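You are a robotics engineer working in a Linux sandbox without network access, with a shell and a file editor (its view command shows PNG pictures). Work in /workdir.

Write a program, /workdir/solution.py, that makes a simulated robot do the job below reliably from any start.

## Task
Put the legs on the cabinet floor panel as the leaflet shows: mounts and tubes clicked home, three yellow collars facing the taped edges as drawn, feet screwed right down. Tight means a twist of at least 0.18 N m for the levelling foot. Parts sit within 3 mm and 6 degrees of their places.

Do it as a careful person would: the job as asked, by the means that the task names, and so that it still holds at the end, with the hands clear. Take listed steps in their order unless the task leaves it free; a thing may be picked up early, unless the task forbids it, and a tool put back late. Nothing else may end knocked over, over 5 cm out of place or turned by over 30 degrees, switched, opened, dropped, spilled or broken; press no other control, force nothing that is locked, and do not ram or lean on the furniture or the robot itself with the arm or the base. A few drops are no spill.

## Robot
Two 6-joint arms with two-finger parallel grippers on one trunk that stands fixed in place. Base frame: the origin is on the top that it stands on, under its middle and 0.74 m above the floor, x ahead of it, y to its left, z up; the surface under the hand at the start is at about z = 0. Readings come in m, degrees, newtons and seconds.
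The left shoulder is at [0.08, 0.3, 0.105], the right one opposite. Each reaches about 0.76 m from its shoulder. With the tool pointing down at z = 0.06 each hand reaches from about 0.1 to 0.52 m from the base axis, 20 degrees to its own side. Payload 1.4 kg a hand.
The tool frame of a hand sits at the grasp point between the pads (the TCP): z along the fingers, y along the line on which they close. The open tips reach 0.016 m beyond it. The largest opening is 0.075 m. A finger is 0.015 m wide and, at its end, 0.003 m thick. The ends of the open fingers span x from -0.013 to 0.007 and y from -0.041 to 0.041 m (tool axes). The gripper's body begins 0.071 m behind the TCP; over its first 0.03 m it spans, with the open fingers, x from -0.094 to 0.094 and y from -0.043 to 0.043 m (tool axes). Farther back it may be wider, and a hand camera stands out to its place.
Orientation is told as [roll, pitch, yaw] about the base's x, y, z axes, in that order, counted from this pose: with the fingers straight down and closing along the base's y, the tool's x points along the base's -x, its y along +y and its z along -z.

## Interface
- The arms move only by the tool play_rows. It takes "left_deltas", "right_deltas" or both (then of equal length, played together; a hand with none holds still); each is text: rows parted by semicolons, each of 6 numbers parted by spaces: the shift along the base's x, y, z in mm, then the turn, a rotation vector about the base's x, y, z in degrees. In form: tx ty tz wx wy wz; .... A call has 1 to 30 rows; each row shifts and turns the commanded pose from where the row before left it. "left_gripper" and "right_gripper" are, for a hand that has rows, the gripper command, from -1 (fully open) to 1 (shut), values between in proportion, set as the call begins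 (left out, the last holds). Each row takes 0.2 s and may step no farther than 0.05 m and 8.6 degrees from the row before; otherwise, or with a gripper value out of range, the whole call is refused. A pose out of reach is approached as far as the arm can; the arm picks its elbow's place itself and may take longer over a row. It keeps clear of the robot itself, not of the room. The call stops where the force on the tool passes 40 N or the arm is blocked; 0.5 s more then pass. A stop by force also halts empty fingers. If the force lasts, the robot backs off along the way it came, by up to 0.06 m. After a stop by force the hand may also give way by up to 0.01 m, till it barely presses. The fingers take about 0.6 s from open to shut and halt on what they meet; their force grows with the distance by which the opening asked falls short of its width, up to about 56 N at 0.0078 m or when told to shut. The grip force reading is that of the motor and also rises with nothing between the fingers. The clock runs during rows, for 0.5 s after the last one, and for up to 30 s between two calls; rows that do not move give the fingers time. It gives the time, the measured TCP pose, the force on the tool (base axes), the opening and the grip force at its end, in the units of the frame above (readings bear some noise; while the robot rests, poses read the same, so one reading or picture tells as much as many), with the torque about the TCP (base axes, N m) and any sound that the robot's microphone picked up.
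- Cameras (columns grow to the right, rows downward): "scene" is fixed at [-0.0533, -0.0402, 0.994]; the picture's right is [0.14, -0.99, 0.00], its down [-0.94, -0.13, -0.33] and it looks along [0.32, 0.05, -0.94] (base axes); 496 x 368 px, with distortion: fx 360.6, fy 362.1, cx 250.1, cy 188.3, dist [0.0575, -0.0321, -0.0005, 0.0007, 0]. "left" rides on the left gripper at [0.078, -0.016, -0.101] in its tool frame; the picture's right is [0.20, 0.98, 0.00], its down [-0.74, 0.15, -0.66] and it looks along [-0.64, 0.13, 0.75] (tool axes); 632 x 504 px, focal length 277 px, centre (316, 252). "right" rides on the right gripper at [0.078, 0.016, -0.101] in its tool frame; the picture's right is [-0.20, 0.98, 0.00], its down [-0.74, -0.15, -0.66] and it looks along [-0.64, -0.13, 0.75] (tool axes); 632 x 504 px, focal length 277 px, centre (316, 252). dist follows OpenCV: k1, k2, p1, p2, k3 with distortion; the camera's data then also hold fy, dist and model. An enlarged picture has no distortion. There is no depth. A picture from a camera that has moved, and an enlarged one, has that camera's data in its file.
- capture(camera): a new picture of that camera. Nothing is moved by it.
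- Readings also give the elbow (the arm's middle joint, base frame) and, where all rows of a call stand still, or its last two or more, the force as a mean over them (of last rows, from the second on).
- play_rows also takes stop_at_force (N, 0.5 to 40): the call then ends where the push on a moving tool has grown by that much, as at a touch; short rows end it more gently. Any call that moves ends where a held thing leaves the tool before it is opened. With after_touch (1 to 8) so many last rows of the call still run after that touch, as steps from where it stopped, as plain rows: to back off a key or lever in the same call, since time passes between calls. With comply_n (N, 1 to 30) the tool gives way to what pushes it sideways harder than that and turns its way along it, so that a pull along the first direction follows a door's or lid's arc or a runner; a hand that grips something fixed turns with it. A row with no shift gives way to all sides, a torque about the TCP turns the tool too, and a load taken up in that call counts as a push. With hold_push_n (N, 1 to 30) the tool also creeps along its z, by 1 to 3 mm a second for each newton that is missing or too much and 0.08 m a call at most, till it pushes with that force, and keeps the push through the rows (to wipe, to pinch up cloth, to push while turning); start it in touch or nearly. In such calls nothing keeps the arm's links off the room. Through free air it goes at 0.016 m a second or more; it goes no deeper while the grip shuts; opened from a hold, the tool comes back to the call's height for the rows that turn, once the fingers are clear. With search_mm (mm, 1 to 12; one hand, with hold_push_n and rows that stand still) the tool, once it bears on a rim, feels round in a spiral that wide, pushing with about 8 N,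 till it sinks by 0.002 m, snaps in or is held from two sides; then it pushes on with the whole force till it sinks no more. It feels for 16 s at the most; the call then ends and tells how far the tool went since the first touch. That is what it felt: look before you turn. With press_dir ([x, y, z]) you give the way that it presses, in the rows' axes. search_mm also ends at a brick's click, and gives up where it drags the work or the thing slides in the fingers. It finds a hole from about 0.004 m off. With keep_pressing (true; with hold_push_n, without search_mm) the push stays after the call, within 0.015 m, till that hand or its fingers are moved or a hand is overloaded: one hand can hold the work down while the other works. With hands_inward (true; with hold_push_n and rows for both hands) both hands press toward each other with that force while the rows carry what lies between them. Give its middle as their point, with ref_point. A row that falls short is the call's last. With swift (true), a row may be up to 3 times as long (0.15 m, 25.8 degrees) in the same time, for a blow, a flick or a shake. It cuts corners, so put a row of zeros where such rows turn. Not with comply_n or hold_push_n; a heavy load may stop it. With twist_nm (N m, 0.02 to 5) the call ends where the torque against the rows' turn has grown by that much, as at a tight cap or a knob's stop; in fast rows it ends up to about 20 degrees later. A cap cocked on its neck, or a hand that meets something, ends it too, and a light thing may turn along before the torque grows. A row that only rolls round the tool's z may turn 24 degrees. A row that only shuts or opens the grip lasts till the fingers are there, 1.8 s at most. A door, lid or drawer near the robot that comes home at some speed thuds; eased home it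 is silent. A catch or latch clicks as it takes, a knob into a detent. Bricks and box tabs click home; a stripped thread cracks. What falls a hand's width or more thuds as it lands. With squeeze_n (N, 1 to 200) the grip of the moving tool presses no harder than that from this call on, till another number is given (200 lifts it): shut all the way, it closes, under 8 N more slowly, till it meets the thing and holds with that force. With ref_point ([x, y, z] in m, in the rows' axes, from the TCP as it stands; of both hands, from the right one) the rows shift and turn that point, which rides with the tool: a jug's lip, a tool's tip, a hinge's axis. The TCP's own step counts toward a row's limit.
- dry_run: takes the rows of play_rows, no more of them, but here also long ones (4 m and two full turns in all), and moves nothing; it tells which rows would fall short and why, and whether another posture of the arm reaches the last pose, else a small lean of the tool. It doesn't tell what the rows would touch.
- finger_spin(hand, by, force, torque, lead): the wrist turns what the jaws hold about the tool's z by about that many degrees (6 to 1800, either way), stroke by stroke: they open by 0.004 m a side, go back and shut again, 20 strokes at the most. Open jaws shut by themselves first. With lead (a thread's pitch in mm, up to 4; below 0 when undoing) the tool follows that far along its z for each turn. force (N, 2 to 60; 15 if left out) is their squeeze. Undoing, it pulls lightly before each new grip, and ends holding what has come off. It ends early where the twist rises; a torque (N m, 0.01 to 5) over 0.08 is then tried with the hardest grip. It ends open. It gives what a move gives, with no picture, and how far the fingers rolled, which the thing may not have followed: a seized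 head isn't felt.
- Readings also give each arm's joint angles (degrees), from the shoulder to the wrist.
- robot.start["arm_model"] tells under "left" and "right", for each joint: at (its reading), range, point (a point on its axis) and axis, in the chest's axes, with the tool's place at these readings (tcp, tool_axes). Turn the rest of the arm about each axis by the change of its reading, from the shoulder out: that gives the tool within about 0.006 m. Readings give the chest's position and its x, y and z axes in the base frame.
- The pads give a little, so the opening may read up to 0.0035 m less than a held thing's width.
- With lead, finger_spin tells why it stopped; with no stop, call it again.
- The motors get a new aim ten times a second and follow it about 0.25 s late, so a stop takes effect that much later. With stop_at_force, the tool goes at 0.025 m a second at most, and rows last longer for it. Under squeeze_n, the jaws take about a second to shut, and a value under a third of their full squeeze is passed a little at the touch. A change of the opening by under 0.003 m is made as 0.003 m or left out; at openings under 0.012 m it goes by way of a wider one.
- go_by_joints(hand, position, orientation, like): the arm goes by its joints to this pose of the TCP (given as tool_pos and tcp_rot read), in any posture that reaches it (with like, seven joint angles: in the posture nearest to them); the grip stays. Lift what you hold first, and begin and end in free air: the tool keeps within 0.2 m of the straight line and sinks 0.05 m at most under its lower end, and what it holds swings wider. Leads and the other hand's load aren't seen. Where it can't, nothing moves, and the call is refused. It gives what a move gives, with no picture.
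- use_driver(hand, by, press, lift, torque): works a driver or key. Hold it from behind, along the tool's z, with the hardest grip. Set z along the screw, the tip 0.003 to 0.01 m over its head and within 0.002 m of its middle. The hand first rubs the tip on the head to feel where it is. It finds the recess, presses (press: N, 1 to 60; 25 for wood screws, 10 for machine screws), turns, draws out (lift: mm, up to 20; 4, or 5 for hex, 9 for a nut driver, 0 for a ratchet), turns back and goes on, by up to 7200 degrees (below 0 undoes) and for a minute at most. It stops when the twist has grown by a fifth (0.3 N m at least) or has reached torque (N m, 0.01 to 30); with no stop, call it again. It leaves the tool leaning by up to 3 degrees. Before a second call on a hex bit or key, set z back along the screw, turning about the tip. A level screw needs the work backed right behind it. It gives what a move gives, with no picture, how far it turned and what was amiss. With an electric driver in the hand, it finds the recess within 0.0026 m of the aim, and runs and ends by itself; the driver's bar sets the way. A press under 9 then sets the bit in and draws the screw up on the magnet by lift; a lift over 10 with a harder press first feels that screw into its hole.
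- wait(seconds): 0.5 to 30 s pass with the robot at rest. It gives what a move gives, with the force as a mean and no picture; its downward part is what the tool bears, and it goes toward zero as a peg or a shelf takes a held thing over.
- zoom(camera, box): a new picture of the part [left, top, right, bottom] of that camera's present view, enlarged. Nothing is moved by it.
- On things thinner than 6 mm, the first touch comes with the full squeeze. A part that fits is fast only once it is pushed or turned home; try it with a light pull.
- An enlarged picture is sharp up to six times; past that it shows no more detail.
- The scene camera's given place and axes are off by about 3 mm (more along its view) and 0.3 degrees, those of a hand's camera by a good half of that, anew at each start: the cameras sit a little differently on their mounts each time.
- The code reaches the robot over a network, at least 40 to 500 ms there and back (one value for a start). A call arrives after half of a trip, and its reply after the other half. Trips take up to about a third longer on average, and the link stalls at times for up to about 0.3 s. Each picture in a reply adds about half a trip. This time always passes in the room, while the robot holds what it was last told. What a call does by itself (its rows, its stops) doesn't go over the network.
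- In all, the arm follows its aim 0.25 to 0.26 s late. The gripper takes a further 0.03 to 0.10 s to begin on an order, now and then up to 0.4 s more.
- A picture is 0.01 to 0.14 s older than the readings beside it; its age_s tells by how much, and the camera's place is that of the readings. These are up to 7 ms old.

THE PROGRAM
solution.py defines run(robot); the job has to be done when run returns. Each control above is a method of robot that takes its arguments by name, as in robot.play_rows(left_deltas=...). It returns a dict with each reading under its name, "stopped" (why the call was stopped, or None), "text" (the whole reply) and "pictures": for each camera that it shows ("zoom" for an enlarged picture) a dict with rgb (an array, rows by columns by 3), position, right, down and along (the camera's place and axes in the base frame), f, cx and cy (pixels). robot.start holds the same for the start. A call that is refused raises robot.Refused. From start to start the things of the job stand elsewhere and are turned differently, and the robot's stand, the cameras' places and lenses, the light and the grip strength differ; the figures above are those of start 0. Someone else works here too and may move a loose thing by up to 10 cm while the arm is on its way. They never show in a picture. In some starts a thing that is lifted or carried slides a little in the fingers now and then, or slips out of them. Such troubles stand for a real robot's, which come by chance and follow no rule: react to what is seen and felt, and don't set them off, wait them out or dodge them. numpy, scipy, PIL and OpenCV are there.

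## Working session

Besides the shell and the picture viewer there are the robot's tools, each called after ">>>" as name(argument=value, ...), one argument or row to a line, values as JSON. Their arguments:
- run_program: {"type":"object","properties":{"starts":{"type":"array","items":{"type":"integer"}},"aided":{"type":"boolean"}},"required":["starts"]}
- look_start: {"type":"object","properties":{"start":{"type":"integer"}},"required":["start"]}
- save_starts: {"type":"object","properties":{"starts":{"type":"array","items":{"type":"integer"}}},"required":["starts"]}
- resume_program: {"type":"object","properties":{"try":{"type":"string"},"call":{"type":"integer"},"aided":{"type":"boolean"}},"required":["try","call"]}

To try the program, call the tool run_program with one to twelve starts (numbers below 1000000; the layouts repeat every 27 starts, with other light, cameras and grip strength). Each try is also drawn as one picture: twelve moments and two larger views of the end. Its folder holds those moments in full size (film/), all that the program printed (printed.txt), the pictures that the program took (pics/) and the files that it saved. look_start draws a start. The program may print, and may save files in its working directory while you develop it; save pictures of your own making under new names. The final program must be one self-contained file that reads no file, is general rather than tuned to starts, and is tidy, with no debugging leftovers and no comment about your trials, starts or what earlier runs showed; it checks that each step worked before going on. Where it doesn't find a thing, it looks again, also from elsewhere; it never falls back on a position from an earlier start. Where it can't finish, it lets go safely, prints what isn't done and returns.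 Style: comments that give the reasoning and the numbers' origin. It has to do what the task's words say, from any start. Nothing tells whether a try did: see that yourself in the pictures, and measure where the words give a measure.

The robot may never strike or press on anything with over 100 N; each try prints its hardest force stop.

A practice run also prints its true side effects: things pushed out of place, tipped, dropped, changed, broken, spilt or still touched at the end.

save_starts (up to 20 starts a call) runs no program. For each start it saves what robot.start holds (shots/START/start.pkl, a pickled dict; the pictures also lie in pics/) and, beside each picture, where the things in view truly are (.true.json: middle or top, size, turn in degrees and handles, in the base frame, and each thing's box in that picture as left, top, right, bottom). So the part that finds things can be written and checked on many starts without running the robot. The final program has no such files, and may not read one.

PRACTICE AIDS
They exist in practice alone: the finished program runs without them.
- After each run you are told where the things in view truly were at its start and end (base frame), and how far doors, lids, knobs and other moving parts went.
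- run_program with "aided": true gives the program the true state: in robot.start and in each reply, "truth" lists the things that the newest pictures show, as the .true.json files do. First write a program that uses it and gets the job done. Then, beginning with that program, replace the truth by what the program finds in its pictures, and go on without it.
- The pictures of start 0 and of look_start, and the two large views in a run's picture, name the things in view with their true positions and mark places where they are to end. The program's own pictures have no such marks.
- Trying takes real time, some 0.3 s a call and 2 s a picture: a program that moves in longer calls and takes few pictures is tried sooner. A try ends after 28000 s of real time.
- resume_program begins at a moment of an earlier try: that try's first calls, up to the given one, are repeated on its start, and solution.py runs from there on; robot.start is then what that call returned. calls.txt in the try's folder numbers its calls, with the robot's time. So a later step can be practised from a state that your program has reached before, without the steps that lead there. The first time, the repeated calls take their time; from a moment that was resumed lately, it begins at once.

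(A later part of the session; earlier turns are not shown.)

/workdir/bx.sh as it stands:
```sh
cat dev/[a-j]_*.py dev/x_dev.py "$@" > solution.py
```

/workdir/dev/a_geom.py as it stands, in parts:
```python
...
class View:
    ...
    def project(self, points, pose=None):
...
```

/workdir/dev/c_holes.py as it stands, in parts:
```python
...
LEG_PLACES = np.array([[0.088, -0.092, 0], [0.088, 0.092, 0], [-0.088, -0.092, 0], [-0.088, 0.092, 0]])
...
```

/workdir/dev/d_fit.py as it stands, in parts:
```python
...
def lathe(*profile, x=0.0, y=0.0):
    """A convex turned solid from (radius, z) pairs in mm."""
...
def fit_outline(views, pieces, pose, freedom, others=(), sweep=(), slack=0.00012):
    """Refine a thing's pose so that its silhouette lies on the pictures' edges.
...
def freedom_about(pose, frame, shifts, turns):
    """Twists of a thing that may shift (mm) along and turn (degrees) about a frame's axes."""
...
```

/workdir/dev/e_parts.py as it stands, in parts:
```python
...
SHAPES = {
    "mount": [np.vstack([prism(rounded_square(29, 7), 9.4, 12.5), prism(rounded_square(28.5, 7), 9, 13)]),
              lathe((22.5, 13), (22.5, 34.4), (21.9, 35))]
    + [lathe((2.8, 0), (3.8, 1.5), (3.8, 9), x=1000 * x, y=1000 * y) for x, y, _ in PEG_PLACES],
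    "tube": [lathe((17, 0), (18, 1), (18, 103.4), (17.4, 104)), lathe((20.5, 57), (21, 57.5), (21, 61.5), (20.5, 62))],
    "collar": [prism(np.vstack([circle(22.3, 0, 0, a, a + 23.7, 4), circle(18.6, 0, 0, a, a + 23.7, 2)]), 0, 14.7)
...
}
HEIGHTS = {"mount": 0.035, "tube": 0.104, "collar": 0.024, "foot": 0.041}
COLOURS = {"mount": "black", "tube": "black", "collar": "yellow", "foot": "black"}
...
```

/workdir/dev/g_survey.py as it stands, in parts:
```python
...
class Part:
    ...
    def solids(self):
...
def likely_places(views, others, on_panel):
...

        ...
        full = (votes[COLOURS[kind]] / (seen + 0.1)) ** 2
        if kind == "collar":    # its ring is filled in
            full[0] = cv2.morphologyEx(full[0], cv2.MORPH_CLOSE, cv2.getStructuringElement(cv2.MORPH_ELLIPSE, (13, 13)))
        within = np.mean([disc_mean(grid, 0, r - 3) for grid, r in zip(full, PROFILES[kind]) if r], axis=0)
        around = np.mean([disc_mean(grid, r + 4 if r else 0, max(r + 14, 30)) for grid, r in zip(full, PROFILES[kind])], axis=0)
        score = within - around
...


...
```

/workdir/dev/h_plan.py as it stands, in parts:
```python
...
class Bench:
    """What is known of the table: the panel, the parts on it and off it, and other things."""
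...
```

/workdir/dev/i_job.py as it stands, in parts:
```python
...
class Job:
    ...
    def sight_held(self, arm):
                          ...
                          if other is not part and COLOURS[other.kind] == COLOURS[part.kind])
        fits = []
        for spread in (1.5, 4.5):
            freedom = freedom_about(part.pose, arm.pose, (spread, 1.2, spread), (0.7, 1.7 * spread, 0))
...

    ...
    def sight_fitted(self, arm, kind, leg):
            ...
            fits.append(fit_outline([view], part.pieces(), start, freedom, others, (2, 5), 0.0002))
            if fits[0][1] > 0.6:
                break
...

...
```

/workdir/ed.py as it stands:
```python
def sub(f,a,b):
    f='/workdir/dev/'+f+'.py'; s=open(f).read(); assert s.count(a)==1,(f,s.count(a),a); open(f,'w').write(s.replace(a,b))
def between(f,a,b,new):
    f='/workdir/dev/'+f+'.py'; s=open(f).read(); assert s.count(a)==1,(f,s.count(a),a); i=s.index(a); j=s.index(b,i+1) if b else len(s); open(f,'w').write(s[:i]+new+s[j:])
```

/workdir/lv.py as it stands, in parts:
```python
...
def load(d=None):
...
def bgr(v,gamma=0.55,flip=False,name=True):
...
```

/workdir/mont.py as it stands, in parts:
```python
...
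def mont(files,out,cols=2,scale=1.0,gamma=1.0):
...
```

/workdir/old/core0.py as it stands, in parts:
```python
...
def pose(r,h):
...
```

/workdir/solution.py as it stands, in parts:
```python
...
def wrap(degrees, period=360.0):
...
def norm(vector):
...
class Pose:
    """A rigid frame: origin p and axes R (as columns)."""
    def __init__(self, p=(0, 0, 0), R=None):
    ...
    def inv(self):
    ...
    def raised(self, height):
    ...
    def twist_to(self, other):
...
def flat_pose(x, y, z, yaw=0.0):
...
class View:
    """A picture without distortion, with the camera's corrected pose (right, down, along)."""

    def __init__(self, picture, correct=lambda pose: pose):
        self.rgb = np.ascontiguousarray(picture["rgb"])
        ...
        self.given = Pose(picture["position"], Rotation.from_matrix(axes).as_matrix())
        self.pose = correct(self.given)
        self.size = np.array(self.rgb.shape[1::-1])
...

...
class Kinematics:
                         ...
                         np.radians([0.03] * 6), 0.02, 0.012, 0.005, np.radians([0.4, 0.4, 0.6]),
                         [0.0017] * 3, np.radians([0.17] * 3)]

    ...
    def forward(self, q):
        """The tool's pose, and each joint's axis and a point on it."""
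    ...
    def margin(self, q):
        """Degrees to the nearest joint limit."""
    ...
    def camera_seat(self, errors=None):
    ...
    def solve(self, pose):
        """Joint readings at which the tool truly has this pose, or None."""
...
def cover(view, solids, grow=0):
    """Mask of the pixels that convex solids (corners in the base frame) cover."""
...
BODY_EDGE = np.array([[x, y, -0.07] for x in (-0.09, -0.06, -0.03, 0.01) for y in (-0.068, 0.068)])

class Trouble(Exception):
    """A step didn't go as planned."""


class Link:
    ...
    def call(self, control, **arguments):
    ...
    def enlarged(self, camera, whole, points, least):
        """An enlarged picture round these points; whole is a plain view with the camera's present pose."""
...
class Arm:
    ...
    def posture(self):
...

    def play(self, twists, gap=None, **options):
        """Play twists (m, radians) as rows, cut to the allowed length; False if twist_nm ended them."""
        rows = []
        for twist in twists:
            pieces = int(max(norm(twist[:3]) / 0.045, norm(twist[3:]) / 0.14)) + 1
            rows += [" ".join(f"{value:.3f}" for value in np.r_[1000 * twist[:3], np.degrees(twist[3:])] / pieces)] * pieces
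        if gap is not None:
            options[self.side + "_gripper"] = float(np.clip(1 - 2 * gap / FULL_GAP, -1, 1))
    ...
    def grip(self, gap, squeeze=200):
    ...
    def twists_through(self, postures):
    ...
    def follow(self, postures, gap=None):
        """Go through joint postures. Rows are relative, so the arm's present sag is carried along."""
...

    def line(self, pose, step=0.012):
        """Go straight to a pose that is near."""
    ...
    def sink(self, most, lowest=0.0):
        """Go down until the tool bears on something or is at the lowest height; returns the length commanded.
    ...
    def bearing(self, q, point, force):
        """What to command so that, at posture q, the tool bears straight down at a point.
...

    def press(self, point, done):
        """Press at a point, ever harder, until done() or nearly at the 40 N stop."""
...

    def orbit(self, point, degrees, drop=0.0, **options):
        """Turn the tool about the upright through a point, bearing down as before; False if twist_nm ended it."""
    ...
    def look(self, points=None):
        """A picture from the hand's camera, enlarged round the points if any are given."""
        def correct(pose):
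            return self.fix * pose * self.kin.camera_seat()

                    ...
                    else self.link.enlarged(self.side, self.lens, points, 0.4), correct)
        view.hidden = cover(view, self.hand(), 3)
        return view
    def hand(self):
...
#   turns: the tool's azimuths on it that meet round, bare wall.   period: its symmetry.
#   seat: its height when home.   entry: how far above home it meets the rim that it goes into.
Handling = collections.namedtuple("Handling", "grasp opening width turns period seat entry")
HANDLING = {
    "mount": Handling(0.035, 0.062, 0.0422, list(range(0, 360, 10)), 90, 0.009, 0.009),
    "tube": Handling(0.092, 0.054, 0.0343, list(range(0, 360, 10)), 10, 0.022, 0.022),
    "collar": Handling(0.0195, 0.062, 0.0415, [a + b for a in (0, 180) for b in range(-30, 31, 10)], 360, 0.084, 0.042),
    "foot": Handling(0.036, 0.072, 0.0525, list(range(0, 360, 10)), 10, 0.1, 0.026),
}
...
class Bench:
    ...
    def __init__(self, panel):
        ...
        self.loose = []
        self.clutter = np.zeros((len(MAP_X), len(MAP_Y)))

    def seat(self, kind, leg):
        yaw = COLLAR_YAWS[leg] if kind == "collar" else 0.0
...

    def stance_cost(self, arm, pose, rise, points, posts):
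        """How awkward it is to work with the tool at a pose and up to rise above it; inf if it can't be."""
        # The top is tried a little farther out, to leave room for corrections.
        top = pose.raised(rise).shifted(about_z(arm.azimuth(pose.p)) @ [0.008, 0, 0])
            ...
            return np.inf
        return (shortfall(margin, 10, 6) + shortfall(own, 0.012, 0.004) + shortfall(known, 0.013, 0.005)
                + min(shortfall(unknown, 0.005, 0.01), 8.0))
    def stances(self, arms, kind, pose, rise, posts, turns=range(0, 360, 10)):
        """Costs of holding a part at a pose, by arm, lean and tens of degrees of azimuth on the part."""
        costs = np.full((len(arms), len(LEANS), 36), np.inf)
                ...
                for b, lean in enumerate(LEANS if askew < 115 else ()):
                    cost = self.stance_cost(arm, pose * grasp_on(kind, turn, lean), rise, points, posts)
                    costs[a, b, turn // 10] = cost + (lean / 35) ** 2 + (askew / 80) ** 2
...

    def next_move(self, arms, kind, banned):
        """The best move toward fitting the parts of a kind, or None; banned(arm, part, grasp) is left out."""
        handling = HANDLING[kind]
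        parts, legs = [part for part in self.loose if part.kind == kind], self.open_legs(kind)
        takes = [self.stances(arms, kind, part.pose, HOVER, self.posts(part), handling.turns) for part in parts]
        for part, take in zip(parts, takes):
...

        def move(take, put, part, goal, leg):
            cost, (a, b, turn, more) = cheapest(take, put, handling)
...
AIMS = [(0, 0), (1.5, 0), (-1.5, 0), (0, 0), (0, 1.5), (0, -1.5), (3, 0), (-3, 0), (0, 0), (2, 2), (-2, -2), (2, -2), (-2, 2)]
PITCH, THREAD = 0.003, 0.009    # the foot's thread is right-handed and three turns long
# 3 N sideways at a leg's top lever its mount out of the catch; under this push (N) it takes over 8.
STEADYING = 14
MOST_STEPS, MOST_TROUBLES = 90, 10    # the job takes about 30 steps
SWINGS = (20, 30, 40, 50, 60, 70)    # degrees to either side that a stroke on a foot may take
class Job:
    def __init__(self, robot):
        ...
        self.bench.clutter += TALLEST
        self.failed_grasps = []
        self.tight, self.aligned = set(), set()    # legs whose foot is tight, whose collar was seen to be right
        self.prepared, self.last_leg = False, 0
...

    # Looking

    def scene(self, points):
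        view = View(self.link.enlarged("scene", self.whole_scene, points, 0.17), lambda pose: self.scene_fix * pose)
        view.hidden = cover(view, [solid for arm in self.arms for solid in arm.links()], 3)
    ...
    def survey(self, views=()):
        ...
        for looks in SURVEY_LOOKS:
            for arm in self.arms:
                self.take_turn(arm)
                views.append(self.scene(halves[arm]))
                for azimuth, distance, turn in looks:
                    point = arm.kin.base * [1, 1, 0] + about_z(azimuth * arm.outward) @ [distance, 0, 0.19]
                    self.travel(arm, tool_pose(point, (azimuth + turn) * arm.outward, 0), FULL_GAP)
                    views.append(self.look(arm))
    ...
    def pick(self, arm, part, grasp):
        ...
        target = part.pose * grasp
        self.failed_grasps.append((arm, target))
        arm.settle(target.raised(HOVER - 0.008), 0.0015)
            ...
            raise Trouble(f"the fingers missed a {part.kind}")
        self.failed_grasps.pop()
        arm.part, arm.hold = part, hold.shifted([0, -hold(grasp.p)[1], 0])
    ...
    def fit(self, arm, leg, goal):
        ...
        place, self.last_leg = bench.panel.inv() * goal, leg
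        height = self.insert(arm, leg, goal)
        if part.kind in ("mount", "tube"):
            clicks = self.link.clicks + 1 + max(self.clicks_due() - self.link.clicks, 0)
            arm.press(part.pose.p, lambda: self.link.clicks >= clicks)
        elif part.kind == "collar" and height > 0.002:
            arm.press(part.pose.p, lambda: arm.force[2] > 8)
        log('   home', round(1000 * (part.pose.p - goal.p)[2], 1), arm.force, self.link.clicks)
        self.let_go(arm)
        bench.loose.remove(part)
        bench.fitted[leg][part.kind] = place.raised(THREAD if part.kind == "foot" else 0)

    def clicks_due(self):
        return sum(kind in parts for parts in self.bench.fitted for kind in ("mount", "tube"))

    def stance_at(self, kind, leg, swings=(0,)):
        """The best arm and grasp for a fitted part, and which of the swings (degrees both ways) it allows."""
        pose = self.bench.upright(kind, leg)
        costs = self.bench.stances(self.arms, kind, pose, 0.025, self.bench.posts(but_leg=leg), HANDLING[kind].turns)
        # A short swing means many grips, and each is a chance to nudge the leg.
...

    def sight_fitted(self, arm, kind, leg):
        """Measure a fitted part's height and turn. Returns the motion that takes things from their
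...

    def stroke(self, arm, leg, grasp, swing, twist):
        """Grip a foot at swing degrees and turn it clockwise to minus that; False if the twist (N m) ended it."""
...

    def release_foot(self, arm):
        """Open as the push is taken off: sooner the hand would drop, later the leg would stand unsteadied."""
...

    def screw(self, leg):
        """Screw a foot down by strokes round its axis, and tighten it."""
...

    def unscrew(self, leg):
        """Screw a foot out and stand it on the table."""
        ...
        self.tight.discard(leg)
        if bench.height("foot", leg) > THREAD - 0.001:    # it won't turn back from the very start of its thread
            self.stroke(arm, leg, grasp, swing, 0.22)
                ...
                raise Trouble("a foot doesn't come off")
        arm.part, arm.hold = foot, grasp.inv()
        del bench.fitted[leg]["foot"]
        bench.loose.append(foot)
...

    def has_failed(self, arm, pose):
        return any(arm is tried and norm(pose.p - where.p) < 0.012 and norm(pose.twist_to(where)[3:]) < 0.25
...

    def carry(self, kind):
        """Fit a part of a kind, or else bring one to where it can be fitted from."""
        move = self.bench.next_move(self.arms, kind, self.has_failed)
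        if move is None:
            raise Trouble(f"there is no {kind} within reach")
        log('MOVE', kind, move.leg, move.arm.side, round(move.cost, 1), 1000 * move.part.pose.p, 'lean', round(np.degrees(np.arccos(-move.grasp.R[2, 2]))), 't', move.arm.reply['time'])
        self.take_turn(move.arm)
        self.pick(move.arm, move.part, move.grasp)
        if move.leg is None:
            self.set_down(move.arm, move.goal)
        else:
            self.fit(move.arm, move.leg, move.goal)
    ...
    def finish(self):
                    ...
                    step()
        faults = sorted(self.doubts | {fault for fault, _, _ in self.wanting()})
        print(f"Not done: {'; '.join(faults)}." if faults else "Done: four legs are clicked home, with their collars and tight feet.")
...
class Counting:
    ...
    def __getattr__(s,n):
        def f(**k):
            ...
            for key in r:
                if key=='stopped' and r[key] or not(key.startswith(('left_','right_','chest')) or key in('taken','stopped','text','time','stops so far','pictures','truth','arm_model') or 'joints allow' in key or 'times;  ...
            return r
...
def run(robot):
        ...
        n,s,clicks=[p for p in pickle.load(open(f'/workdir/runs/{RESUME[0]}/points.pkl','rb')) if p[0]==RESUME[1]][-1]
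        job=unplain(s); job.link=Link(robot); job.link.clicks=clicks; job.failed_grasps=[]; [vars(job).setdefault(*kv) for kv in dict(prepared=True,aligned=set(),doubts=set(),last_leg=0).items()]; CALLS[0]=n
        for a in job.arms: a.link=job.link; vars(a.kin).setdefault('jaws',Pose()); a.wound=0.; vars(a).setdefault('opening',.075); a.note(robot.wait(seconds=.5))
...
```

```bash
cd /workdir; cat > /tmp/p1.py <<'E'
import sys; sys.path.insert(0,'/workdir')
from ed import *
between('f_arm','        def correct(pose):\n            return self.fix','        view.hidden = cover(view, self.hand(), 3)','''        # The pose that comes with a picture strays by up to 1 mm from the hand's reading. The
        # reading is used instead, so that what is seen is measured exactly from the fingers.
        given = self.read * self.lens_place
        self.lens.pose = self.fix * given * self.kin.camera_seat()
        view = View(self.link.call("capture", camera=self.side)["pictures"][self.side] if points is None
                    else self.link.enlarged(self.side, self.lens, points, 0.4))
        view.given, view.pose = given, self.lens.pose
''')
sub('a_geom','def __init__(self, picture, correct=lambda pose: pose):','def __init__(self, picture, fix=Pose()):')
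sub('a_geom','self.pose = correct(self.given)','self.pose = fix * self.given')
sub('i_job','0.17), lambda pose: self.scene_fix * pose)','0.17), self.scene_fix)')
sub('b_kin','[0.0017] * 3, np.radians','[0.002] * 3, np.radians')
# rows, dry runs, pressing
between('f_arm','    def play(self, twists','        if gap is not None:','''    def play(self, twists, gap=None, **options):
        """Play twists (m, radians) as rows, cut to the allowed length; False if twist_nm ended them."""
        rows = []
        for twist in twists:
            pieces = int(max(norm(twist[:3]) / 0.045, norm(twist[3:]) / 0.14)) + 1
            rows += [row_of(twist / pieces)] * pieces
''')
sub('f_arm','class Trouble(Exception):','''def row_of(twist):
    return " ".join(f"{value:.3f}" for value in np.r_[1000 * twist[:3], np.degrees(twist[3:])])


class Trouble(Exception):''')
sub('f_arm','''    def line(self, pose, step=0.012):''','''    def would_reach(self, pose, rise):
        """Whether the robot, which keeps clear of itself, would come down on a pose from rise (m) above it."""
        stops = [self.posture(), self.within_reach(pose.raised(rise + 0.06)), self.kin.solve(pose.raised(rise)), self.kin.solve(pose)]
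        if any(q is None for q in stops):
            return False
        path = stops[:1] + [q for a, b, count in zip(stops, stops[1:], (12, 3, 2)) for q in np.linspace(a, b, count + 1)[1:]]
        reply = self.link.call("dry_run", **{self.side + "_deltas": ";".join(map(row_of, self.twists_through(path)))})
        short = re.search(r"fall short: row ([\\d, ]+)", reply["text"])
        return not short or max(map(int, re.findall(r"\\d+", short[1]))) < 15

    def line(self, pose, step=0.012):''')
between('f_arm','    def press(self, point, done):','    def orbit(','''    def strength(self, q, point, wanted):
        """How much of a wanted force (N) the arm can bear down with at posture q.

        The robot counts an arm as blocked once its command lies 0.15 m from where it is."""
        for force in range(wanted, 0, -4):
            aim = self.bearing(q, point, force)
            if self.kin.margin(aim) > 0 and norm(self.kin.forward(aim)[0].p - point) < 0.15 and self.own_clearance(aim) > 0:
                return force
        return 0

    def press(self, point, done):
        """Press at a point, ever harder, until done(), nearly at the 40 N stop, or as hard as the arm can."""
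        with contextlib.suppress(Trouble):
            while not done() and self.force[2] < 35 and self.wound < 55:
                self.bear(point, self.wound + np.clip((37 - self.force[2]) / 3, 1.5, 8))
                log('      press', round(self.wound), self.force, round(1000 * self.pose.p[2], 1), self.link.clicks)
                if "out of reach" in self.reply["text"]:
                    break
        # It stays bearing a little: a pull would undo the catch.
        self.bear(point, np.clip(self.wound - self.force[2] + 4, 0, self.wound))
        self.wound = 0.0

''')
# planning
sub('h_plan','''#   seat: its height when home.   entry: how far above home it meets the rim that it goes into.
Handling = collections.namedtuple("Handling", "grasp opening width turns period seat entry")''','''#   seat: its height when home.   entry: how far above home it meets the rim that it goes into.
#   push: the force (N) that the arm should be good for there; catches take 17 to 28 N.
Handling = collections.namedtuple("Handling", "grasp opening width turns period seat entry push")''')
sub('h_plan','90, 0.009, 0.009)','90, 0.009, 0.009, 32)'); sub('h_plan','10, 0.022, 0.022)','10, 0.022, 0.022, 32)')
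sub('h_plan','0.084, 0.042)','0.084, 0.042, 8)'); sub('h_plan','0.1, 0.026)','0.1, 0.026, 16)')
sub('h_plan','''        self.clutter = np.zeros((len(MAP_X), len(MAP_Y)))
''','''        self.clutter = np.zeros((len(MAP_X), len(MAP_Y)))
        self.setbacks = []    # (arm's side, tool pose, cost) of stances that didn't work
''')
between('h_plan','    def stance_cost(','        # The top is tried','''    def stance_cost(self, arm, pose, rise, points, posts, push=0):
        """How awkward it is to push (N) with the tool at a pose and to work up to rise above it; inf if it can't be."""
''')
between('h_plan','        return (shortfall(margin, 10, 6)','        """Costs of holding','''        # The other arm stands at the mirror image of this one's stand, and the robot keeps up to 0.11 m from it.
        other = np.linalg.norm((pose(BODY_EDGE) - arm.kin.base * [1, -1, 1])[:, :2], axis=1).min()
        setbacks = sum(cost for side, tried, cost in self.setbacks if side == arm.side and norm(pose.p - tried.p) < 0.015
                       and norm(pose.twist_to(tried)[3:]) < 0.25)
        return (shortfall(margin, 10, 6) + shortfall(own, 0.012, 0.004) + shortfall(other, 0.11, 0.02)
                + shortfall(known, 0.013, 0.005) + min(shortfall(unknown, 0.005, 0.01), 8.0) + setbacks
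                + (shortfall(arm.strength(low, pose.p, push), push, push / 5) if push else 0.0))

    def stances(self, arms, kind, pose, rise, posts, turns=range(0, 360, 10), push=0):
''')
sub('h_plan','grasp_on(kind, turn, lean), rise, points, posts)','grasp_on(kind, turn, lean), rise, points, posts, push)')
sub('h_plan','''    def next_move(self, arms, kind, banned):
        """The best move toward fitting the parts of a kind, or None; banned(arm, part, grasp) is left out."""''','''    def next_move(self, arms, kind):
        """The best move toward fitting the parts of a kind, or None."""''')
between('h_plan','        takes = [self.stances(','        def move(take','''        ribs = np.array([2.0 * over_rib(kind, turn) for turn in range(0, 360, 10)])
        takes = [self.stances(arms, kind, part.pose, HOVER, self.posts(part), handling.turns) + ribs for part in parts]
        puts = [self.stances(arms, kind, self.seat(kind, leg), handling.entry + 0.012, self.posts(but_leg=leg), push=handling.push)
                for leg in legs]

''')
# job
sub('i_job','''        self.failed_grasps = []
''','''        self.turned = [0.0] * 4    # the degrees by which each foot has been screwed in
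''')
sub('i_job','self.failed_grasps.append((arm, target))','self.bench.setbacks.append((arm.side, target, 20.0))    # unless it works')
sub('i_job','self.failed_grasps.pop()','self.bench.setbacks.pop()')
between('i_job','    def has_failed(','        self.pick(move.arm','''    def carry(self, kind):
        """Fit a part of a kind, or else bring one to where it can be fitted from."""
        for _ in range(MOST_PLANS):
            move = self.bench.next_move(self.arms, kind)
            if move is None or (self.gets_to(move.arm, move.part.pose * move.grasp, HOVER)
                                and self.gets_to(move.arm, move.goal * move.grasp, HANDLING[kind].entry + 0.012)):
                break
        if move is None:
            raise Trouble(f"there is no {kind} within reach")
        log('MOVE', kind, move.leg, move.arm.side, round(move.cost, 1), 1000 * move.part.pose.p, 'lean', round(np.degrees(np.arccos(-move.grasp.R[2, 2]))), 't', move.arm.reply['time'], 'plans', _)
''')
sub('i_job','''    # Looking
''','''    def gets_to(self, arm, pose, rise):
        """Make room for an arm and ask the robot whether it can take a stance; if not, plans leave that out."""
        self.take_turn(arm)
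        if arm.would_reach(pose, rise):
            return True
        self.bench.setbacks.append((arm.side, pose, np.inf))
        return False

    # Looking
''')
between('i_job','        height = self.insert(arm, leg, goal)','    def clicks_due(','''        height = self.insert(arm, leg, goal)
        clicks = max(self.link.clicks, self.clicks_due()) + 1
        # From here on it stays where it is, whatever happens.
        arm.part = None
        bench.loose.remove(part)
        bench.fitted[leg][part.kind] = place.raised(THREAD if part.kind == "foot" else 0)
        self.turned[leg] = 0.0
        if part.kind in ("mount", "tube"):
            arm.press(part.pose.p, lambda: self.link.clicks >= clicks)
        elif part.kind == "collar" and height > 0.002:
            arm.press(part.pose.p, lambda: arm.force[2] > 8)
        log('   home', round(1000 * ((arm.pose * arm.hold).p - goal.p)[2], 1), arm.force, self.link.clicks)
        arm.grip(HANDLING[part.kind].opening)

''')
between('i_job','        pose = self.bench.upright(kind, leg)\n        costs','    def sight_fitted(','''        bench, pose = self.bench, self.bench.upright(kind, leg)
        # Where pressing is the whole purpose, the strongest stance is wanted.
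        push = 40 if kind in ("mount", "tube") else HANDLING[kind].push
        for _ in range(MOST_PLANS):
            costs = bench.stances(self.arms, kind, pose, 0.025, bench.posts(but_leg=leg), HANDLING[kind].turns, push)
            # A short swing means many grips, and each is a chance to nudge the leg.
            costs = np.array([np.max([np.roll(costs, turn // 10, axis=2) for turn in range(-swing, swing + 1, 10)], axis=0)
                              + 150 / max(swing, 10) for swing in swings])
            if np.isinf(costs.min()):
                break
            s, a, b, k = np.unravel_index(costs.argmin(), costs.shape)
            log('   stance', self.arms[a].side, LEANS[b], 10 * k, swings[s], round(costs.min(), 1))
            if all(self.gets_to(self.arms[a], pose * grasp_on(kind, 10 * k + turn, LEANS[b]), 0.01) for turn in {-swings[s], swings[s]}):
                return self.arms[a], grasp_on(kind, 10 * k, LEANS[b]), swings[s]
        raise Trouble(f"a {kind} is out of reach")

''')
sub('i_job','MOST_STEPS, MOST_TROUBLES = 90, 10    # the job takes about 30 steps','MOST_STEPS, MOST_TROUBLES, MOST_PLANS = 90, 12, 12    # the job takes about 30 steps')
sub('i_job','''PITCH, THREAD = 0.003, 0.009    # the foot's thread is right-handed and three turns long
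''','''PITCH, THREAD = 0.003, 0.009    # the foot's thread is right-handed and three turns long
FREE_TURN = 1052    # degrees that a foot runs freely; it begins to bind at 1066 and stops at 1080
''')
between('i_job','    def stroke(self','    def release_foot(','''    def grip_foot(self, arm, leg, grasp, turn):
        """Turn the open fingers round a foot by some degrees from a grasp, grip it there and steady the leg."""
        grasp = flat_pose(0, 0, 0, turn) * grasp
        start = self.bench.upright("foot", leg) * grasp
        arm.orbit(arm.pose.p, wrap(start.yaw - arm.pose.yaw), arm.pose.p[2] - start.p[2])
        # With 22 N the pads slid down at a twist of 0.85 N m.
        axis = self.take_hold(arm, "foot", leg, grasp, 35)
        arm.bear(axis, STEADYING)
        return axis

    def turn_foot(self, arm, leg, axis, degrees, **options):
        """Screw a gripped foot in (or out, below 0); False if twist_nm ended it."""
        bench, yaw = self.bench, arm.pose.yaw
        free = arm.orbit(axis, -degrees, PITCH * degrees / 360, **options)
        turned = wrap(yaw - arm.pose.yaw - degrees) + degrees
        self.turned[leg] = max(self.turned[leg] + turned, 0.0)
        height = bench.height("foot", leg)
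        bench.fitted[leg]["foot"] = bench.fitted[leg]["foot"].raised(np.clip(height - PITCH * turned / 360, 0, THREAD) - height)
        log('      turn', round(turned, 1), round(self.turned[leg]), free, arm.force, arm.torque, 1000 * (arm.pose.p - axis), self.link.clicks)
        return free

''')
between('i_job','    def screw(self, leg):','    def unscrew(','''    def stroke(self, arm, leg, axis, room):
        """Turn a gripped foot by up to room degrees; True once it is tight.

        A stop by twist takes the steadying push off with a jerk, so the turns are counted and the
        last of them made in small steps. The stop only guards against a wrong count."""
        start, left = self.turned[leg], FREE_TURN - self.turned[leg]
        if not -50 < left < 2 and not self.turn_foot(arm, leg, axis, min(left, room) if left > 0 else room, twist_nm=0.24):
            room, start, self.turned[leg] = room - (self.turned[leg] - start), FREE_TURN, FREE_TURN
            arm.bear(axis, STEADYING)
        # The wrist adds 0.17 N m for each degree that the foot doesn't follow. Binding takes 0.3 N m.
        for _ in range(40):
            if not -50 < FREE_TURN - self.turned[leg] < 2 or self.turned[leg] - start > room + 3:
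                break
            self.turn_foot(arm, leg, axis, 1.3)
            if arm.torque[2] > 0.42:
                return True
        return False

    def screw(self, leg):
        """Screw a foot down by strokes round its axis, and tighten it."""
        arm, grasp, swing = self.reach_round("foot", leg, SWINGS)
        for _ in range(900 // swing):    # five turns
            tight = self.stroke(arm, leg, self.grip_foot(arm, leg, grasp, swing), 2 * swing)
            self.release_foot(arm)
            if self.link.clicks < self.clicks_due():
                return
            if tight:
                self.sight_fitted(arm, "foot", leg)
                if self.bench.height("foot", leg) < 0.0025:
                    self.tight.add(leg)
                    return
                break
        self.unscrew(leg)
        raise Trouble("a foot didn't go right down")

''')
between('i_job','        if bench.height("foot", leg) > THREAD - 0.001:','        arm.part, arm.hold = foot','''        if self.turned[leg] < 30:    # it won't turn back from the very start of its thread
            self.turn_foot(arm, leg, self.grip_foot(arm, leg, grasp, swing), 2 * swing, twist_nm=0.24)
            self.release_foot(arm)
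        # Half a turn more than it went in makes sure that the thread is free.
        for _ in range(int((self.turned[leg] + 180) / (2 * swing)) + 1):
            self.turn_foot(arm, leg, self.grip_foot(arm, leg, grasp, -swing), -2 * swing, twist_nm=0.9)
            self.release_foot(arm)
        # Drawn out while it turns, it doesn't drag the leg along.
        axis = self.grip_foot(arm, leg, grasp, -swing)
        foot = Part("foot", arm.pose * (flat_pose(0, 0, 0, -swing) * grasp).inv())
        arm.bear(axis, 0.0)
        arm.hold = arm.pose.inv() * foot.pose
        arm.orbit(axis, 2 * swing, -0.024)
''')
sub('i_job','        arm.part, arm.hold = foot, grasp.inv()\n','        arm.part, foot.pose = foot, arm.pose * arm.hold\n')
between('i_job','        for arm in self.arms:\n            for step in','        faults =','''        for arm in self.arms:
            steps = [lambda: arm.part and self.put_back(arm)] * 2 + [lambda: arm.part and arm.sink(0.25)]
            for step in steps + [lambda: self.let_go(arm) if arm.part else arm.grip(arm.opening), lambda: self.park(arm)]:
                with contextlib.suppress(Trouble):
                    step()
''')
sub('x_dev',"or 'stopped in row' in key)","or 'stopped in row' in key or 'in reach' in key)")
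sub('x_dev',"job.failed_grasps=[]; ","vars(job.bench).setdefault('setbacks',[]); ")
sub('x_dev',"doubts=set(),","doubts=set(),turned=[0.]*4,")
E
python3 /tmp/p1.py && sh bx.sh && python3 -m pyflakes solution.py; cat t2.py
```

```text
from lv import *
import lv,time,json
lv.log=lambda *a:None
class Fake: pass
def setup(n):
    r=Fake(); r.start=pickle.load(open(f'shots/{n}/start.pkl','rb'))
    arms=[Arm(None,s,r.start) for s in('left','right')]
    T={}
    for f in glob.glob(f'shots/{n}/**/*.true.json',recursive=True):
        J=json.load(open(f)); J=J if isinstance(J,list) else J.get('things',J)
        for t in J: T[(t['name'],tuple(t['centre']))]=t
    panel,parts=truth_parts(list(T.values())); b=Bench(panel); b.loose=[Part(k,P) for k,P in parts]
    for d in glob.glob(f'runs/017_start{n}/map.pkl')[:n!=7]:
        M=pickle.load(open(d,'rb')); b.clutter=M['H']; b.clutter[footprints(ROBOT_STANDS,.03)]=.02
    return arms,b
def put(a,q):
    a.q=q; a.read=a.kin.forward(q)[0]; a.pose=a.kin.true_pose(q)
if __name__=='__main__':
  for n in map(int,sys.argv[1:]):
    arms,b=setup(n); t=time.time(); out=[]
    for kind in list(HANDLING)[:1]:
        for it in range(10):
            if not b.open_legs(kind): break
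            m=b.next_move(arms,kind,lambda *a:0)
            if m is None: out.append(kind+' NONE%d'%len([p for p in b.loose if p.kind==kind])); break
            a=m.arm; lean=round(np.degrees(np.arcsin(m.grasp.R[2,0]*-1))*-1)
            put(a,a.kin.solve((m.part.pose*m.grasp).raised(.0)))
            pts=np.vstack([hand_points(a,HANDLING[kind].width),m.grasp.inv()(np.vstack(SHAPES[kind])[::3])])
            goal=(m.goal*m.grasp).raised(HANDLING[kind].entry+.012 if m.leg is not None else .015)
            r=b.route(a,goal,pts,b.posts(m.part),.03)
            cl=min(b.clearance(a.kin.true_pose(q)(pts),b.posts(m.part))[0] for q in r[1]) if r else -1
            out.append(f"{kind[0]}{'~' if m.leg is None else m.leg}{a.side[0].upper()}{-lean}:{m.cost:.1f}[{1000*a.own_clearance(a.q):.0f}]"+(f"({cl*1000:.0f})" if cl<.02 else ''))
            if m.leg is None: m.part.pose=m.goal
            else: b.loose.remove(m.part); b.fitted[m.leg][kind]=b.panel.inv()*m.goal
    print(n,round(time.time()-t),' '.join(out),flush=True)
python3.13: No module named pyflakes
```

```bash
cd /workdir; cat > /tmp/p2.py <<'E'
import sys; sys.path.insert(0,'/workdir')
from ed import *
sub('i_job','FREE_TURN = 1052 ','FREE_TURN = 1048 ')
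sub('i_job','if not -50 < left < 2 and not self.turn_foot(arm, leg, axis, min(left, room) if left > 0 else room, twist_nm=0.24):','if not -55 < left <= 0 and not self.turn_foot(arm, leg, axis, min(left + 5, room) if left > 0 else room, twist_nm=0.24):')
sub('i_job','start, self.turned[leg] = room - (self.turned[leg] - start), FREE_TURN, FREE_TURN','start, self.turned[leg] = room - (self.turned[leg] - start), FREE_TURN + 5, FREE_TURN + 5')
sub('i_job','if not -50 < FREE_TURN - self.turned[leg] < 2 or','if not -55 < FREE_TURN - self.turned[leg] <= 0 or')
sub('i_job','for _ in range(40):\n            if not -55','for _ in range(50):\n            if not -55')
E
python3 /tmp/p2.py; cat t5.py; cat lv.py; grep -n "fitted collar\|   collar" runs/028_start2/log.txt runs/027*/log.txt | cut -c1-150
```

```text
from lv import *
V=load('/workdir/runs/027_start0'); ims=[]
for n,v in V.items():
    if 'fitted' not in n: continue
    pv=V[n.replace('fitted','panel')]; _,p,R=pv.meta['fits'][0]; panel=Pose(p,R)
    _,p,R=v.meta['fits'][0]; leg=int(np.argmin([norm((panel(l)-p)[:2]) for l in LEG_PLACES]))
    if leg==1: continue
    b=Bench(panel); fits=[]
    foot=Part('foot',Pose(p,R))
    for turn in (0,-35,35):
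        part=Part('collar',b.seat('collar',leg)*flat_pose(0,0,0,turn))
        fr=freedom_about(part.pose,part.pose,(0.6,0.6,2),(0.7,0.7,7))
        fits.append(fit_outline([v],part.pieces(),part.pose,fr,foot.solids()[:1],(2,5),0.0002))
    pose,share,l=max(fits,key=lambda f:f[1])
    print(n,leg,[round(f[1],2) for f in fits],round(l,2),1000*(pose.p-b.seat('collar',leg).p),round(wrap(pose.yaw-b.seat('collar',leg).yaw),1))
    v.meta['fits']=[(SHAPES['collar'],pose.p,pose.R)]; u=v.project(pose.p).astype(int); im=bgr(v,name=False)
    ims.append(cv2.resize(im[max(u[1]-90,0):u[1]+70,u[0]-80:u[0]+80][::-1,::-1],(320,320)))
mont(ims[:20],'v/a.png',5,1)
import pickle,glob,sys
for f in sorted(glob.glob('/workdir/dev/[a-j]_*.py')): exec(open(f).read())
from mont import mont
np.set_printoptions(precision=2,suppress=True,linewidth=170)
def load(d=None):
    d=d or sorted(glob.glob('/workdir/runs/*'))[-1]
    out={}
    for s in pickle.load(open(d+'/views.pkl','rb')):
        if 'f' not in s: out[s['name']]=s; continue
        v=View(dict(rgb=s['rgb'] if 'rgb' in s else cv2.imdecode(s['jpg'],1),f=s['f'],cx=s['cx'],cy=s['cy'],position=s['p'],right=s['R'][:,0],down=s['R'][:,1],along=s['R'][:,2])); v.meta=s; out[s['name']]=v
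        if 'hid' in s: v.hidden=cv2.imdecode(s['hid'],0)
    return out
def bgr(v,gamma=0.55,flip=False,name=True):
    im=(255*(v.rgb[:,:,::-1]/255.)**gamma).astype(np.uint8).copy()
    for solids,p,R in v.meta.get('fits',()):
        P=Pose(p,R)
        for u in v.project(P(outline(v,solids,P)[0])): cv2.circle(im,(int(u[0]*8),int(u[1]*8)),5,(0,0,255) if v.hidden[int(u[1]),int(u[0])]==0 else (255,120,0),-1,cv2.LINE_AA,3)
    if flip: im=im[::-1,::-1].copy()
    if name: cv2.putText(im,v.meta['name'],(5,22),0,.7,(0,0,255),2)
    return im
KINDS={'leg mount':'mount','leg tube':'tube','plinth collar':'collar','levelling foot':'foot'}
def truth_parts(truth,panel=None):
    T=[t for t in truth if 'panel' in t['name']][0]; tp=flat_pose(*T['centre'][:2],.018,T['yaw']+90)
    M=panel*tp.inv() if panel is not None else Pose(); out=[]
    for t in truth:
        if t['name'] in KINDS:
            k=KINDS[t['name']]; P=flat_pose(*t['centre'][:2],t['foot_top_z'][0],t['yaw']+90)
            if k=='collar': P=P.shifted(P.R[:,0]*.0067)
            out.append((k,M*P))
    return M*tp,out
def survey_data(d):
    V=load(d); S=pickle.load(open(d+'/state.pkl','rb')); panel=Pose(*S['panel'])
    c=V['scene_close']; fix=match_holes(c,panel,.02)[0]*c.pose.inv()
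    for n,v in V.items():
        if n.startswith('scene'): v.pose=fix*v.pose
        v.hidden=cover(v,v.meta['block'],3)
    return V,S,panel
def log(*a): pass
def save(*a,**k): pass
if __name__=="__main__":
    V=load(sorted(glob.glob('/workdir/runs/'+sys.argv[1]+'*'))[-1]); pat=sys.argv[4] if len(sys.argv)>4 else ''
    mont([bgr(v,flip=v.rgb.shape[0]>400) for n,v in V.items() if isinstance(v,View) and re.search(pat,n)],'v/a.png',int(sys.argv[2]),float(sys.argv[3]))
runs/028_start2/log.txt:171:   fitted collar 0 0.55 0.3 [ 0.07 -0.98 -0.15] 89.4
runs/028_start2/log.txt:172:   collar 0 -0.6 -0.1
runs/028_start2/log.txt:175:   fitted collar 2 0.55 0.3 [-0.29  0.37  0.24] 1.1
runs/028_start2/log.txt:176:   collar 2 1.1 0.2
runs/028_start2/log.txt:179:   fitted collar 3 0.58 0.31 [ 0.25 -0.16 -2.28] 0.6
runs/028_start2/log.txt:180:   collar 3 0.6 -2.3
runs/028_start2/log.txt:258:   fitted collar 2 0.8 0.17 [-0.36  0.35 -0.35] 1.7
runs/028_start2/log.txt:259:   collar 2 1.7 -0.4
runs/028_start2/log.txt:347:   fitted collar 3 0.76 0.22 [ 0.07 -0.74 -0.25] -1.0
runs/028_start2/log.txt:348:   collar 3 -1.0 -0.2
```

```bash
cd /workdir; cat > t5.py <<'E'
from lv import *
V=load('/workdir/runs/028_start2'); ims=[]
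NECK=lathe((17.5,77),(17.5,104))
for n,v in V.items():
    if 'fitted' not in n or len(v.meta['fits'][0][0])<10: continue
    pv=V[n.replace('fitted','panel')]; _,p,R=pv.meta['fits'][0]; panel=Pose(p,R)
    _,p,R=v.meta['fits'][0]; leg=int(np.argmin([norm((panel(l)-p)[:2]) for l in LEG_PLACES]))
    b=Bench(panel); part=Part('collar',b.seat('collar',leg)); foot=Part('foot',b.seat('foot',leg)).solids() if int(n[:-6])>700 else []
    for others in (foot,foot+[b.seat('tube',leg)(NECK)]):
      for turn in (0,8,-20):
        st=part.pose*flat_pose(0,0,0,turn)
        fr=freedom_about(st,st,(0.5,0.5,3),(0.6,0.6,7))
        pose,share,l=fit_outline([v],part.pieces(),st,fr,others,(2,5),0.0002)
        print(n,leg,turn,round(share,2),round(l,2),1000*(pose.p-b.seat('collar',leg).p),round(wrap(pose.yaw-b.seat('collar',leg).yaw),1))
        if turn==0: best=pose
    v.hidden|=cover(v,others,2)
    v.meta['fits']=[(SHAPES['collar'],best.p,best.R)]; u=v.project(pose.p).astype(int); im=bgr(v,name=False)
    ims.append(cv2.resize(im[max(u[1]-80,0):u[1]+80,u[0]-80:u[0]+80][::-1,::-1],(480,480)))
mont(ims[:20],'v/a.png',3,1)
E
python3 t5.py
```

```text
597fitted 0 0 0.54 0.29 [ 0.12 -0.88 -0.32] -0.3
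597fitted 0 8 0.5 0.29 [ 0.05 -0.46 -2.3 ] -0.0
597fitted 0 -20 0.56 0.3 [ 0.14 -0.94 -0.17] -0.4
597fitted 0 0 0.77 0.17 [ 0.07 -0.47 -2.45] -0.1
597fitted 0 8 0.76 0.17 [ 0.07 -0.43 -2.4 ] -0.0
597fitted 0 -20 0.77 0.17 [ 0.07 -0.54 -2.56] -0.2
599fitted 2 0 0.55 0.3 [-0.31  0.35  0.24] 1.1
599fitted 2 8 0.54 0.3 [-0.34  0.33  0.2 ] 1.2
599fitted 2 -20 0.52 0.3 [-0.08  0.41  0.36] 0.1
599fitted 2 0 0.8 0.16 [-0.29  0.34  0.33] 1.1
599fitted 2 8 0.8 0.16 [-0.29  0.34  0.32] 1.2
599fitted 2 -20 0.74 0.16 [-0.1   0.42  0.5 ] 0.3
601fitted 3 0 0.58 0.31 [ 0.26 -0.15 -2.28] 0.6
601fitted 3 8 0.6 0.31 [ 0.21 -0.46 -0.09] -0.2
601fitted 3 -20 0.59 0.31 [ 0.28 -0.12 -2.26] 0.4
601fitted 3 0 0.79 0.2 [ 0.3  -0.27 -2.51] 0.7
601fitted 3 8 0.8 0.2 [ 0.3  -0.27 -2.5 ] 0.7
601fitted 3 -20 0.8 0.2 [ 0.31 -0.28 -2.52] 0.6
729fitted 2 0 0.77 0.18 [-0.34  0.07 -0.84] 1.9
729fitted 2 8 0.77 0.17 [-0.34 -0.01  1.49] -0.1
729fitted 2 -20 0.64 0.18 [-0.44  0.17 -0.64] -2.6
729fitted 2 0 0.85 0.12 [-0.45  0.21 -0.23] 1.2
729fitted 2 8 0.79 0.13 [-0.28  0.13 -0.72] 2.2
729fitted 2 -20 0.61 0.14 [-0.51  0.21 -0.53] -2.8
862fitted 3 0 0.74 0.23 [ 0.16 -0.24 -2.15] -0.6
862fitted 3 8 0.73 0.23 [ 0.16 -0.23 -2.15] -0.6
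862fitted 3 -20 0.72 0.23 [ 0.21 -0.18 -2.14] -0.9
862fitted 3 0 0.8 0.2 [ 0.17 -0.29 -2.2 ] -0.6
862fitted 3 8 0.8 0.2 [ 0.15 -0.28 -2.17] -0.5
862fitted 3 -20 0.8 0.2 [ 0.17 -0.29 -2.2 ] -0.7
```

View /workdir/v/a.png

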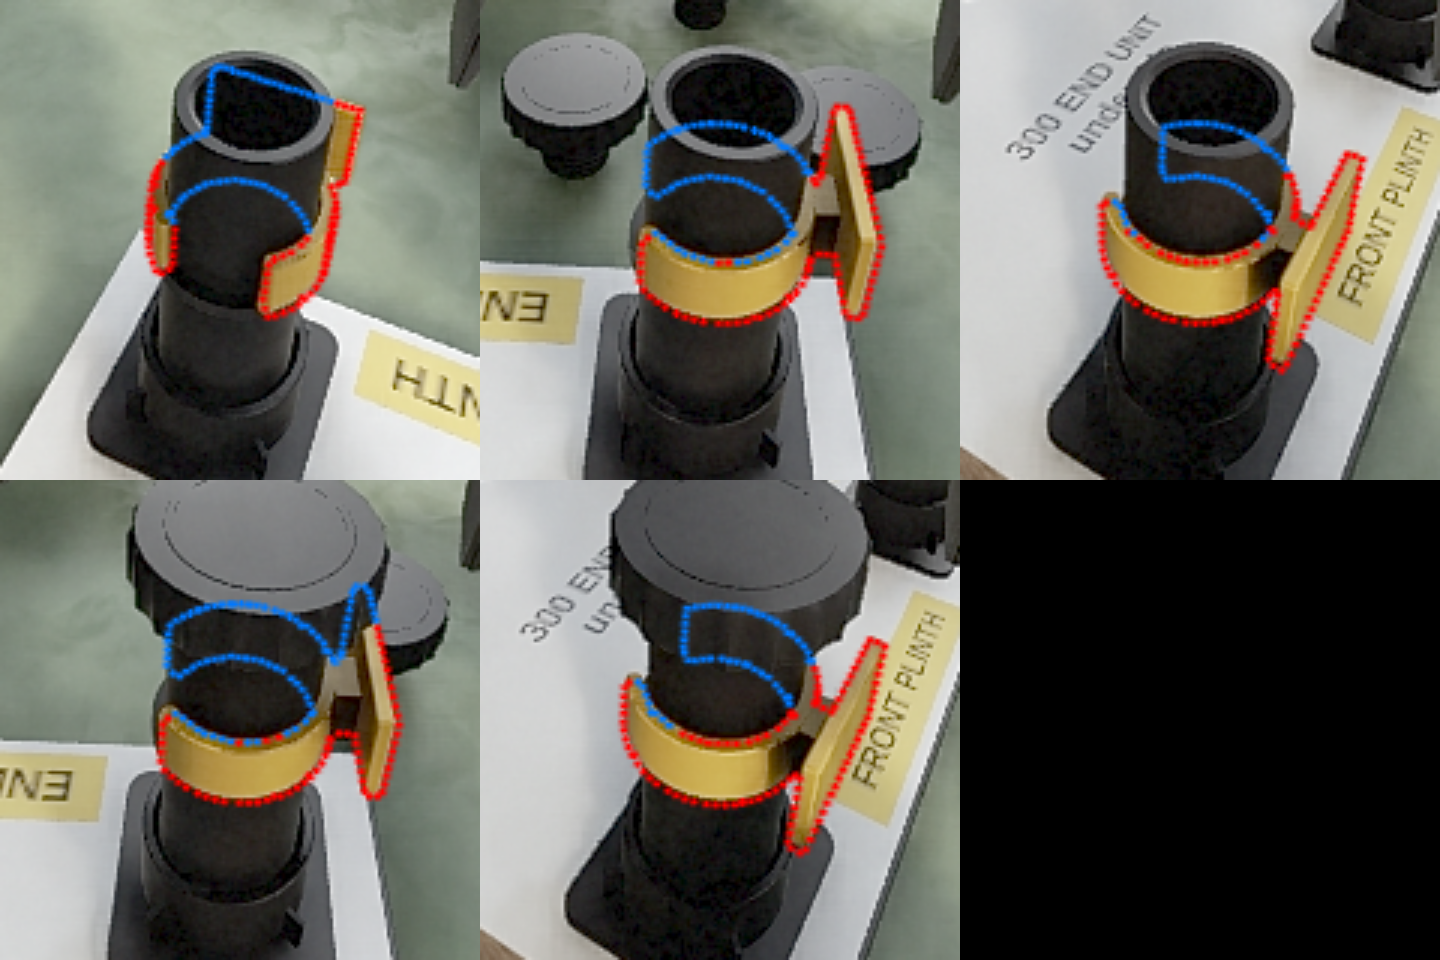

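```bash
cd /workdir; cat > /tmp/p3.py <<'E'
import sys; sys.path.insert(0,'/workdir')
from ed import *
sub('i_job','''        fits = []
        for turn in (0, 35, -35,''','''        if kind == "collar":
            others.append((panel * bench.fitted[leg]["tube"])(TUBE_NECK))
        fits = []
        for turn in (0, 35, -35,''')
sub('i_job','if fits[0][1] > 0.6:','if fits[0][1] > 0.7:')
sub('e_parts','HEIGHTS = {','TUBE_NECK = lathe((17.5, 77), (17.5, 104))    # what stands out of a collar and hides its far side\nHEIGHTS = {')
E
python3 /tmp/p3.py; sh bx.sh; sed -i 's/,lambda \*a:0)/)/; s/list(HANDLING)\[:1\]/list(HANDLING)/' t2.py; nproc; for n in 1 3 5 8; do python3 t2.py $n & done; wait
```

```text
2
8 118 m2L0:0.0[87] m1L0:0.2[17] m3L0:0.7[17] m0L20:0.9[94] t2R8:0.1[134] t0R15:0.4[162] t3R20:0.7[186] t1L35:2.3[210] c2L15:1.3[239] c3L8:1.8[214] c0L30:1.9[255] f2R8:0.3[29] f3L8:0.4[187] f1L15:0.5[176] f0R20:0.7[123]
3 119 m1L8:0.2[92] m3L-10:0.4[14] m2L0:0.5[20] m0L20:1.0[81] t2R8:0.1[132] t0R20:0.7[186] t3R20:0.7[183] t1L42:3.2[255] c3L8:0.6[186] c2L15:0.8[168] c0L30:1.9[252] f3L8:0.2[171] f2R15:0.5[11] f0R25:1.0[54] f1L25:1.3[220]
1 120 m1L0:0.0[63] m3L15:0.8[116] m0L15:0.8[14] m2L-10:2.5[14] t3L20:0.8[195] t1L25:1.0[183] t0R30:1.9[156] t2R42:3.2[250] c2L8:0.4[158] c3L8:0.4[173] c0L20:4.3[258] f3L8:0.3[186] f1L15:0.4[190] f2L15:0.4[187] f0L20:0.8[116]
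5 121 m1L0:0.1[74] m2L0:0.1[120] m3L0:0.2[91] m0L8:0.5[13] t2R15:0.4[159] t3L20:0.7[175] t0R25:1.2[203] t1L30:1.5[197] c2L8:0.4[161] c3L8:0.6[186] c0L20:2.3[276] f3L8:0.3[139] f1L15:0.4[177] f2R15:0.5[155] f0L20:0.7[204]
```

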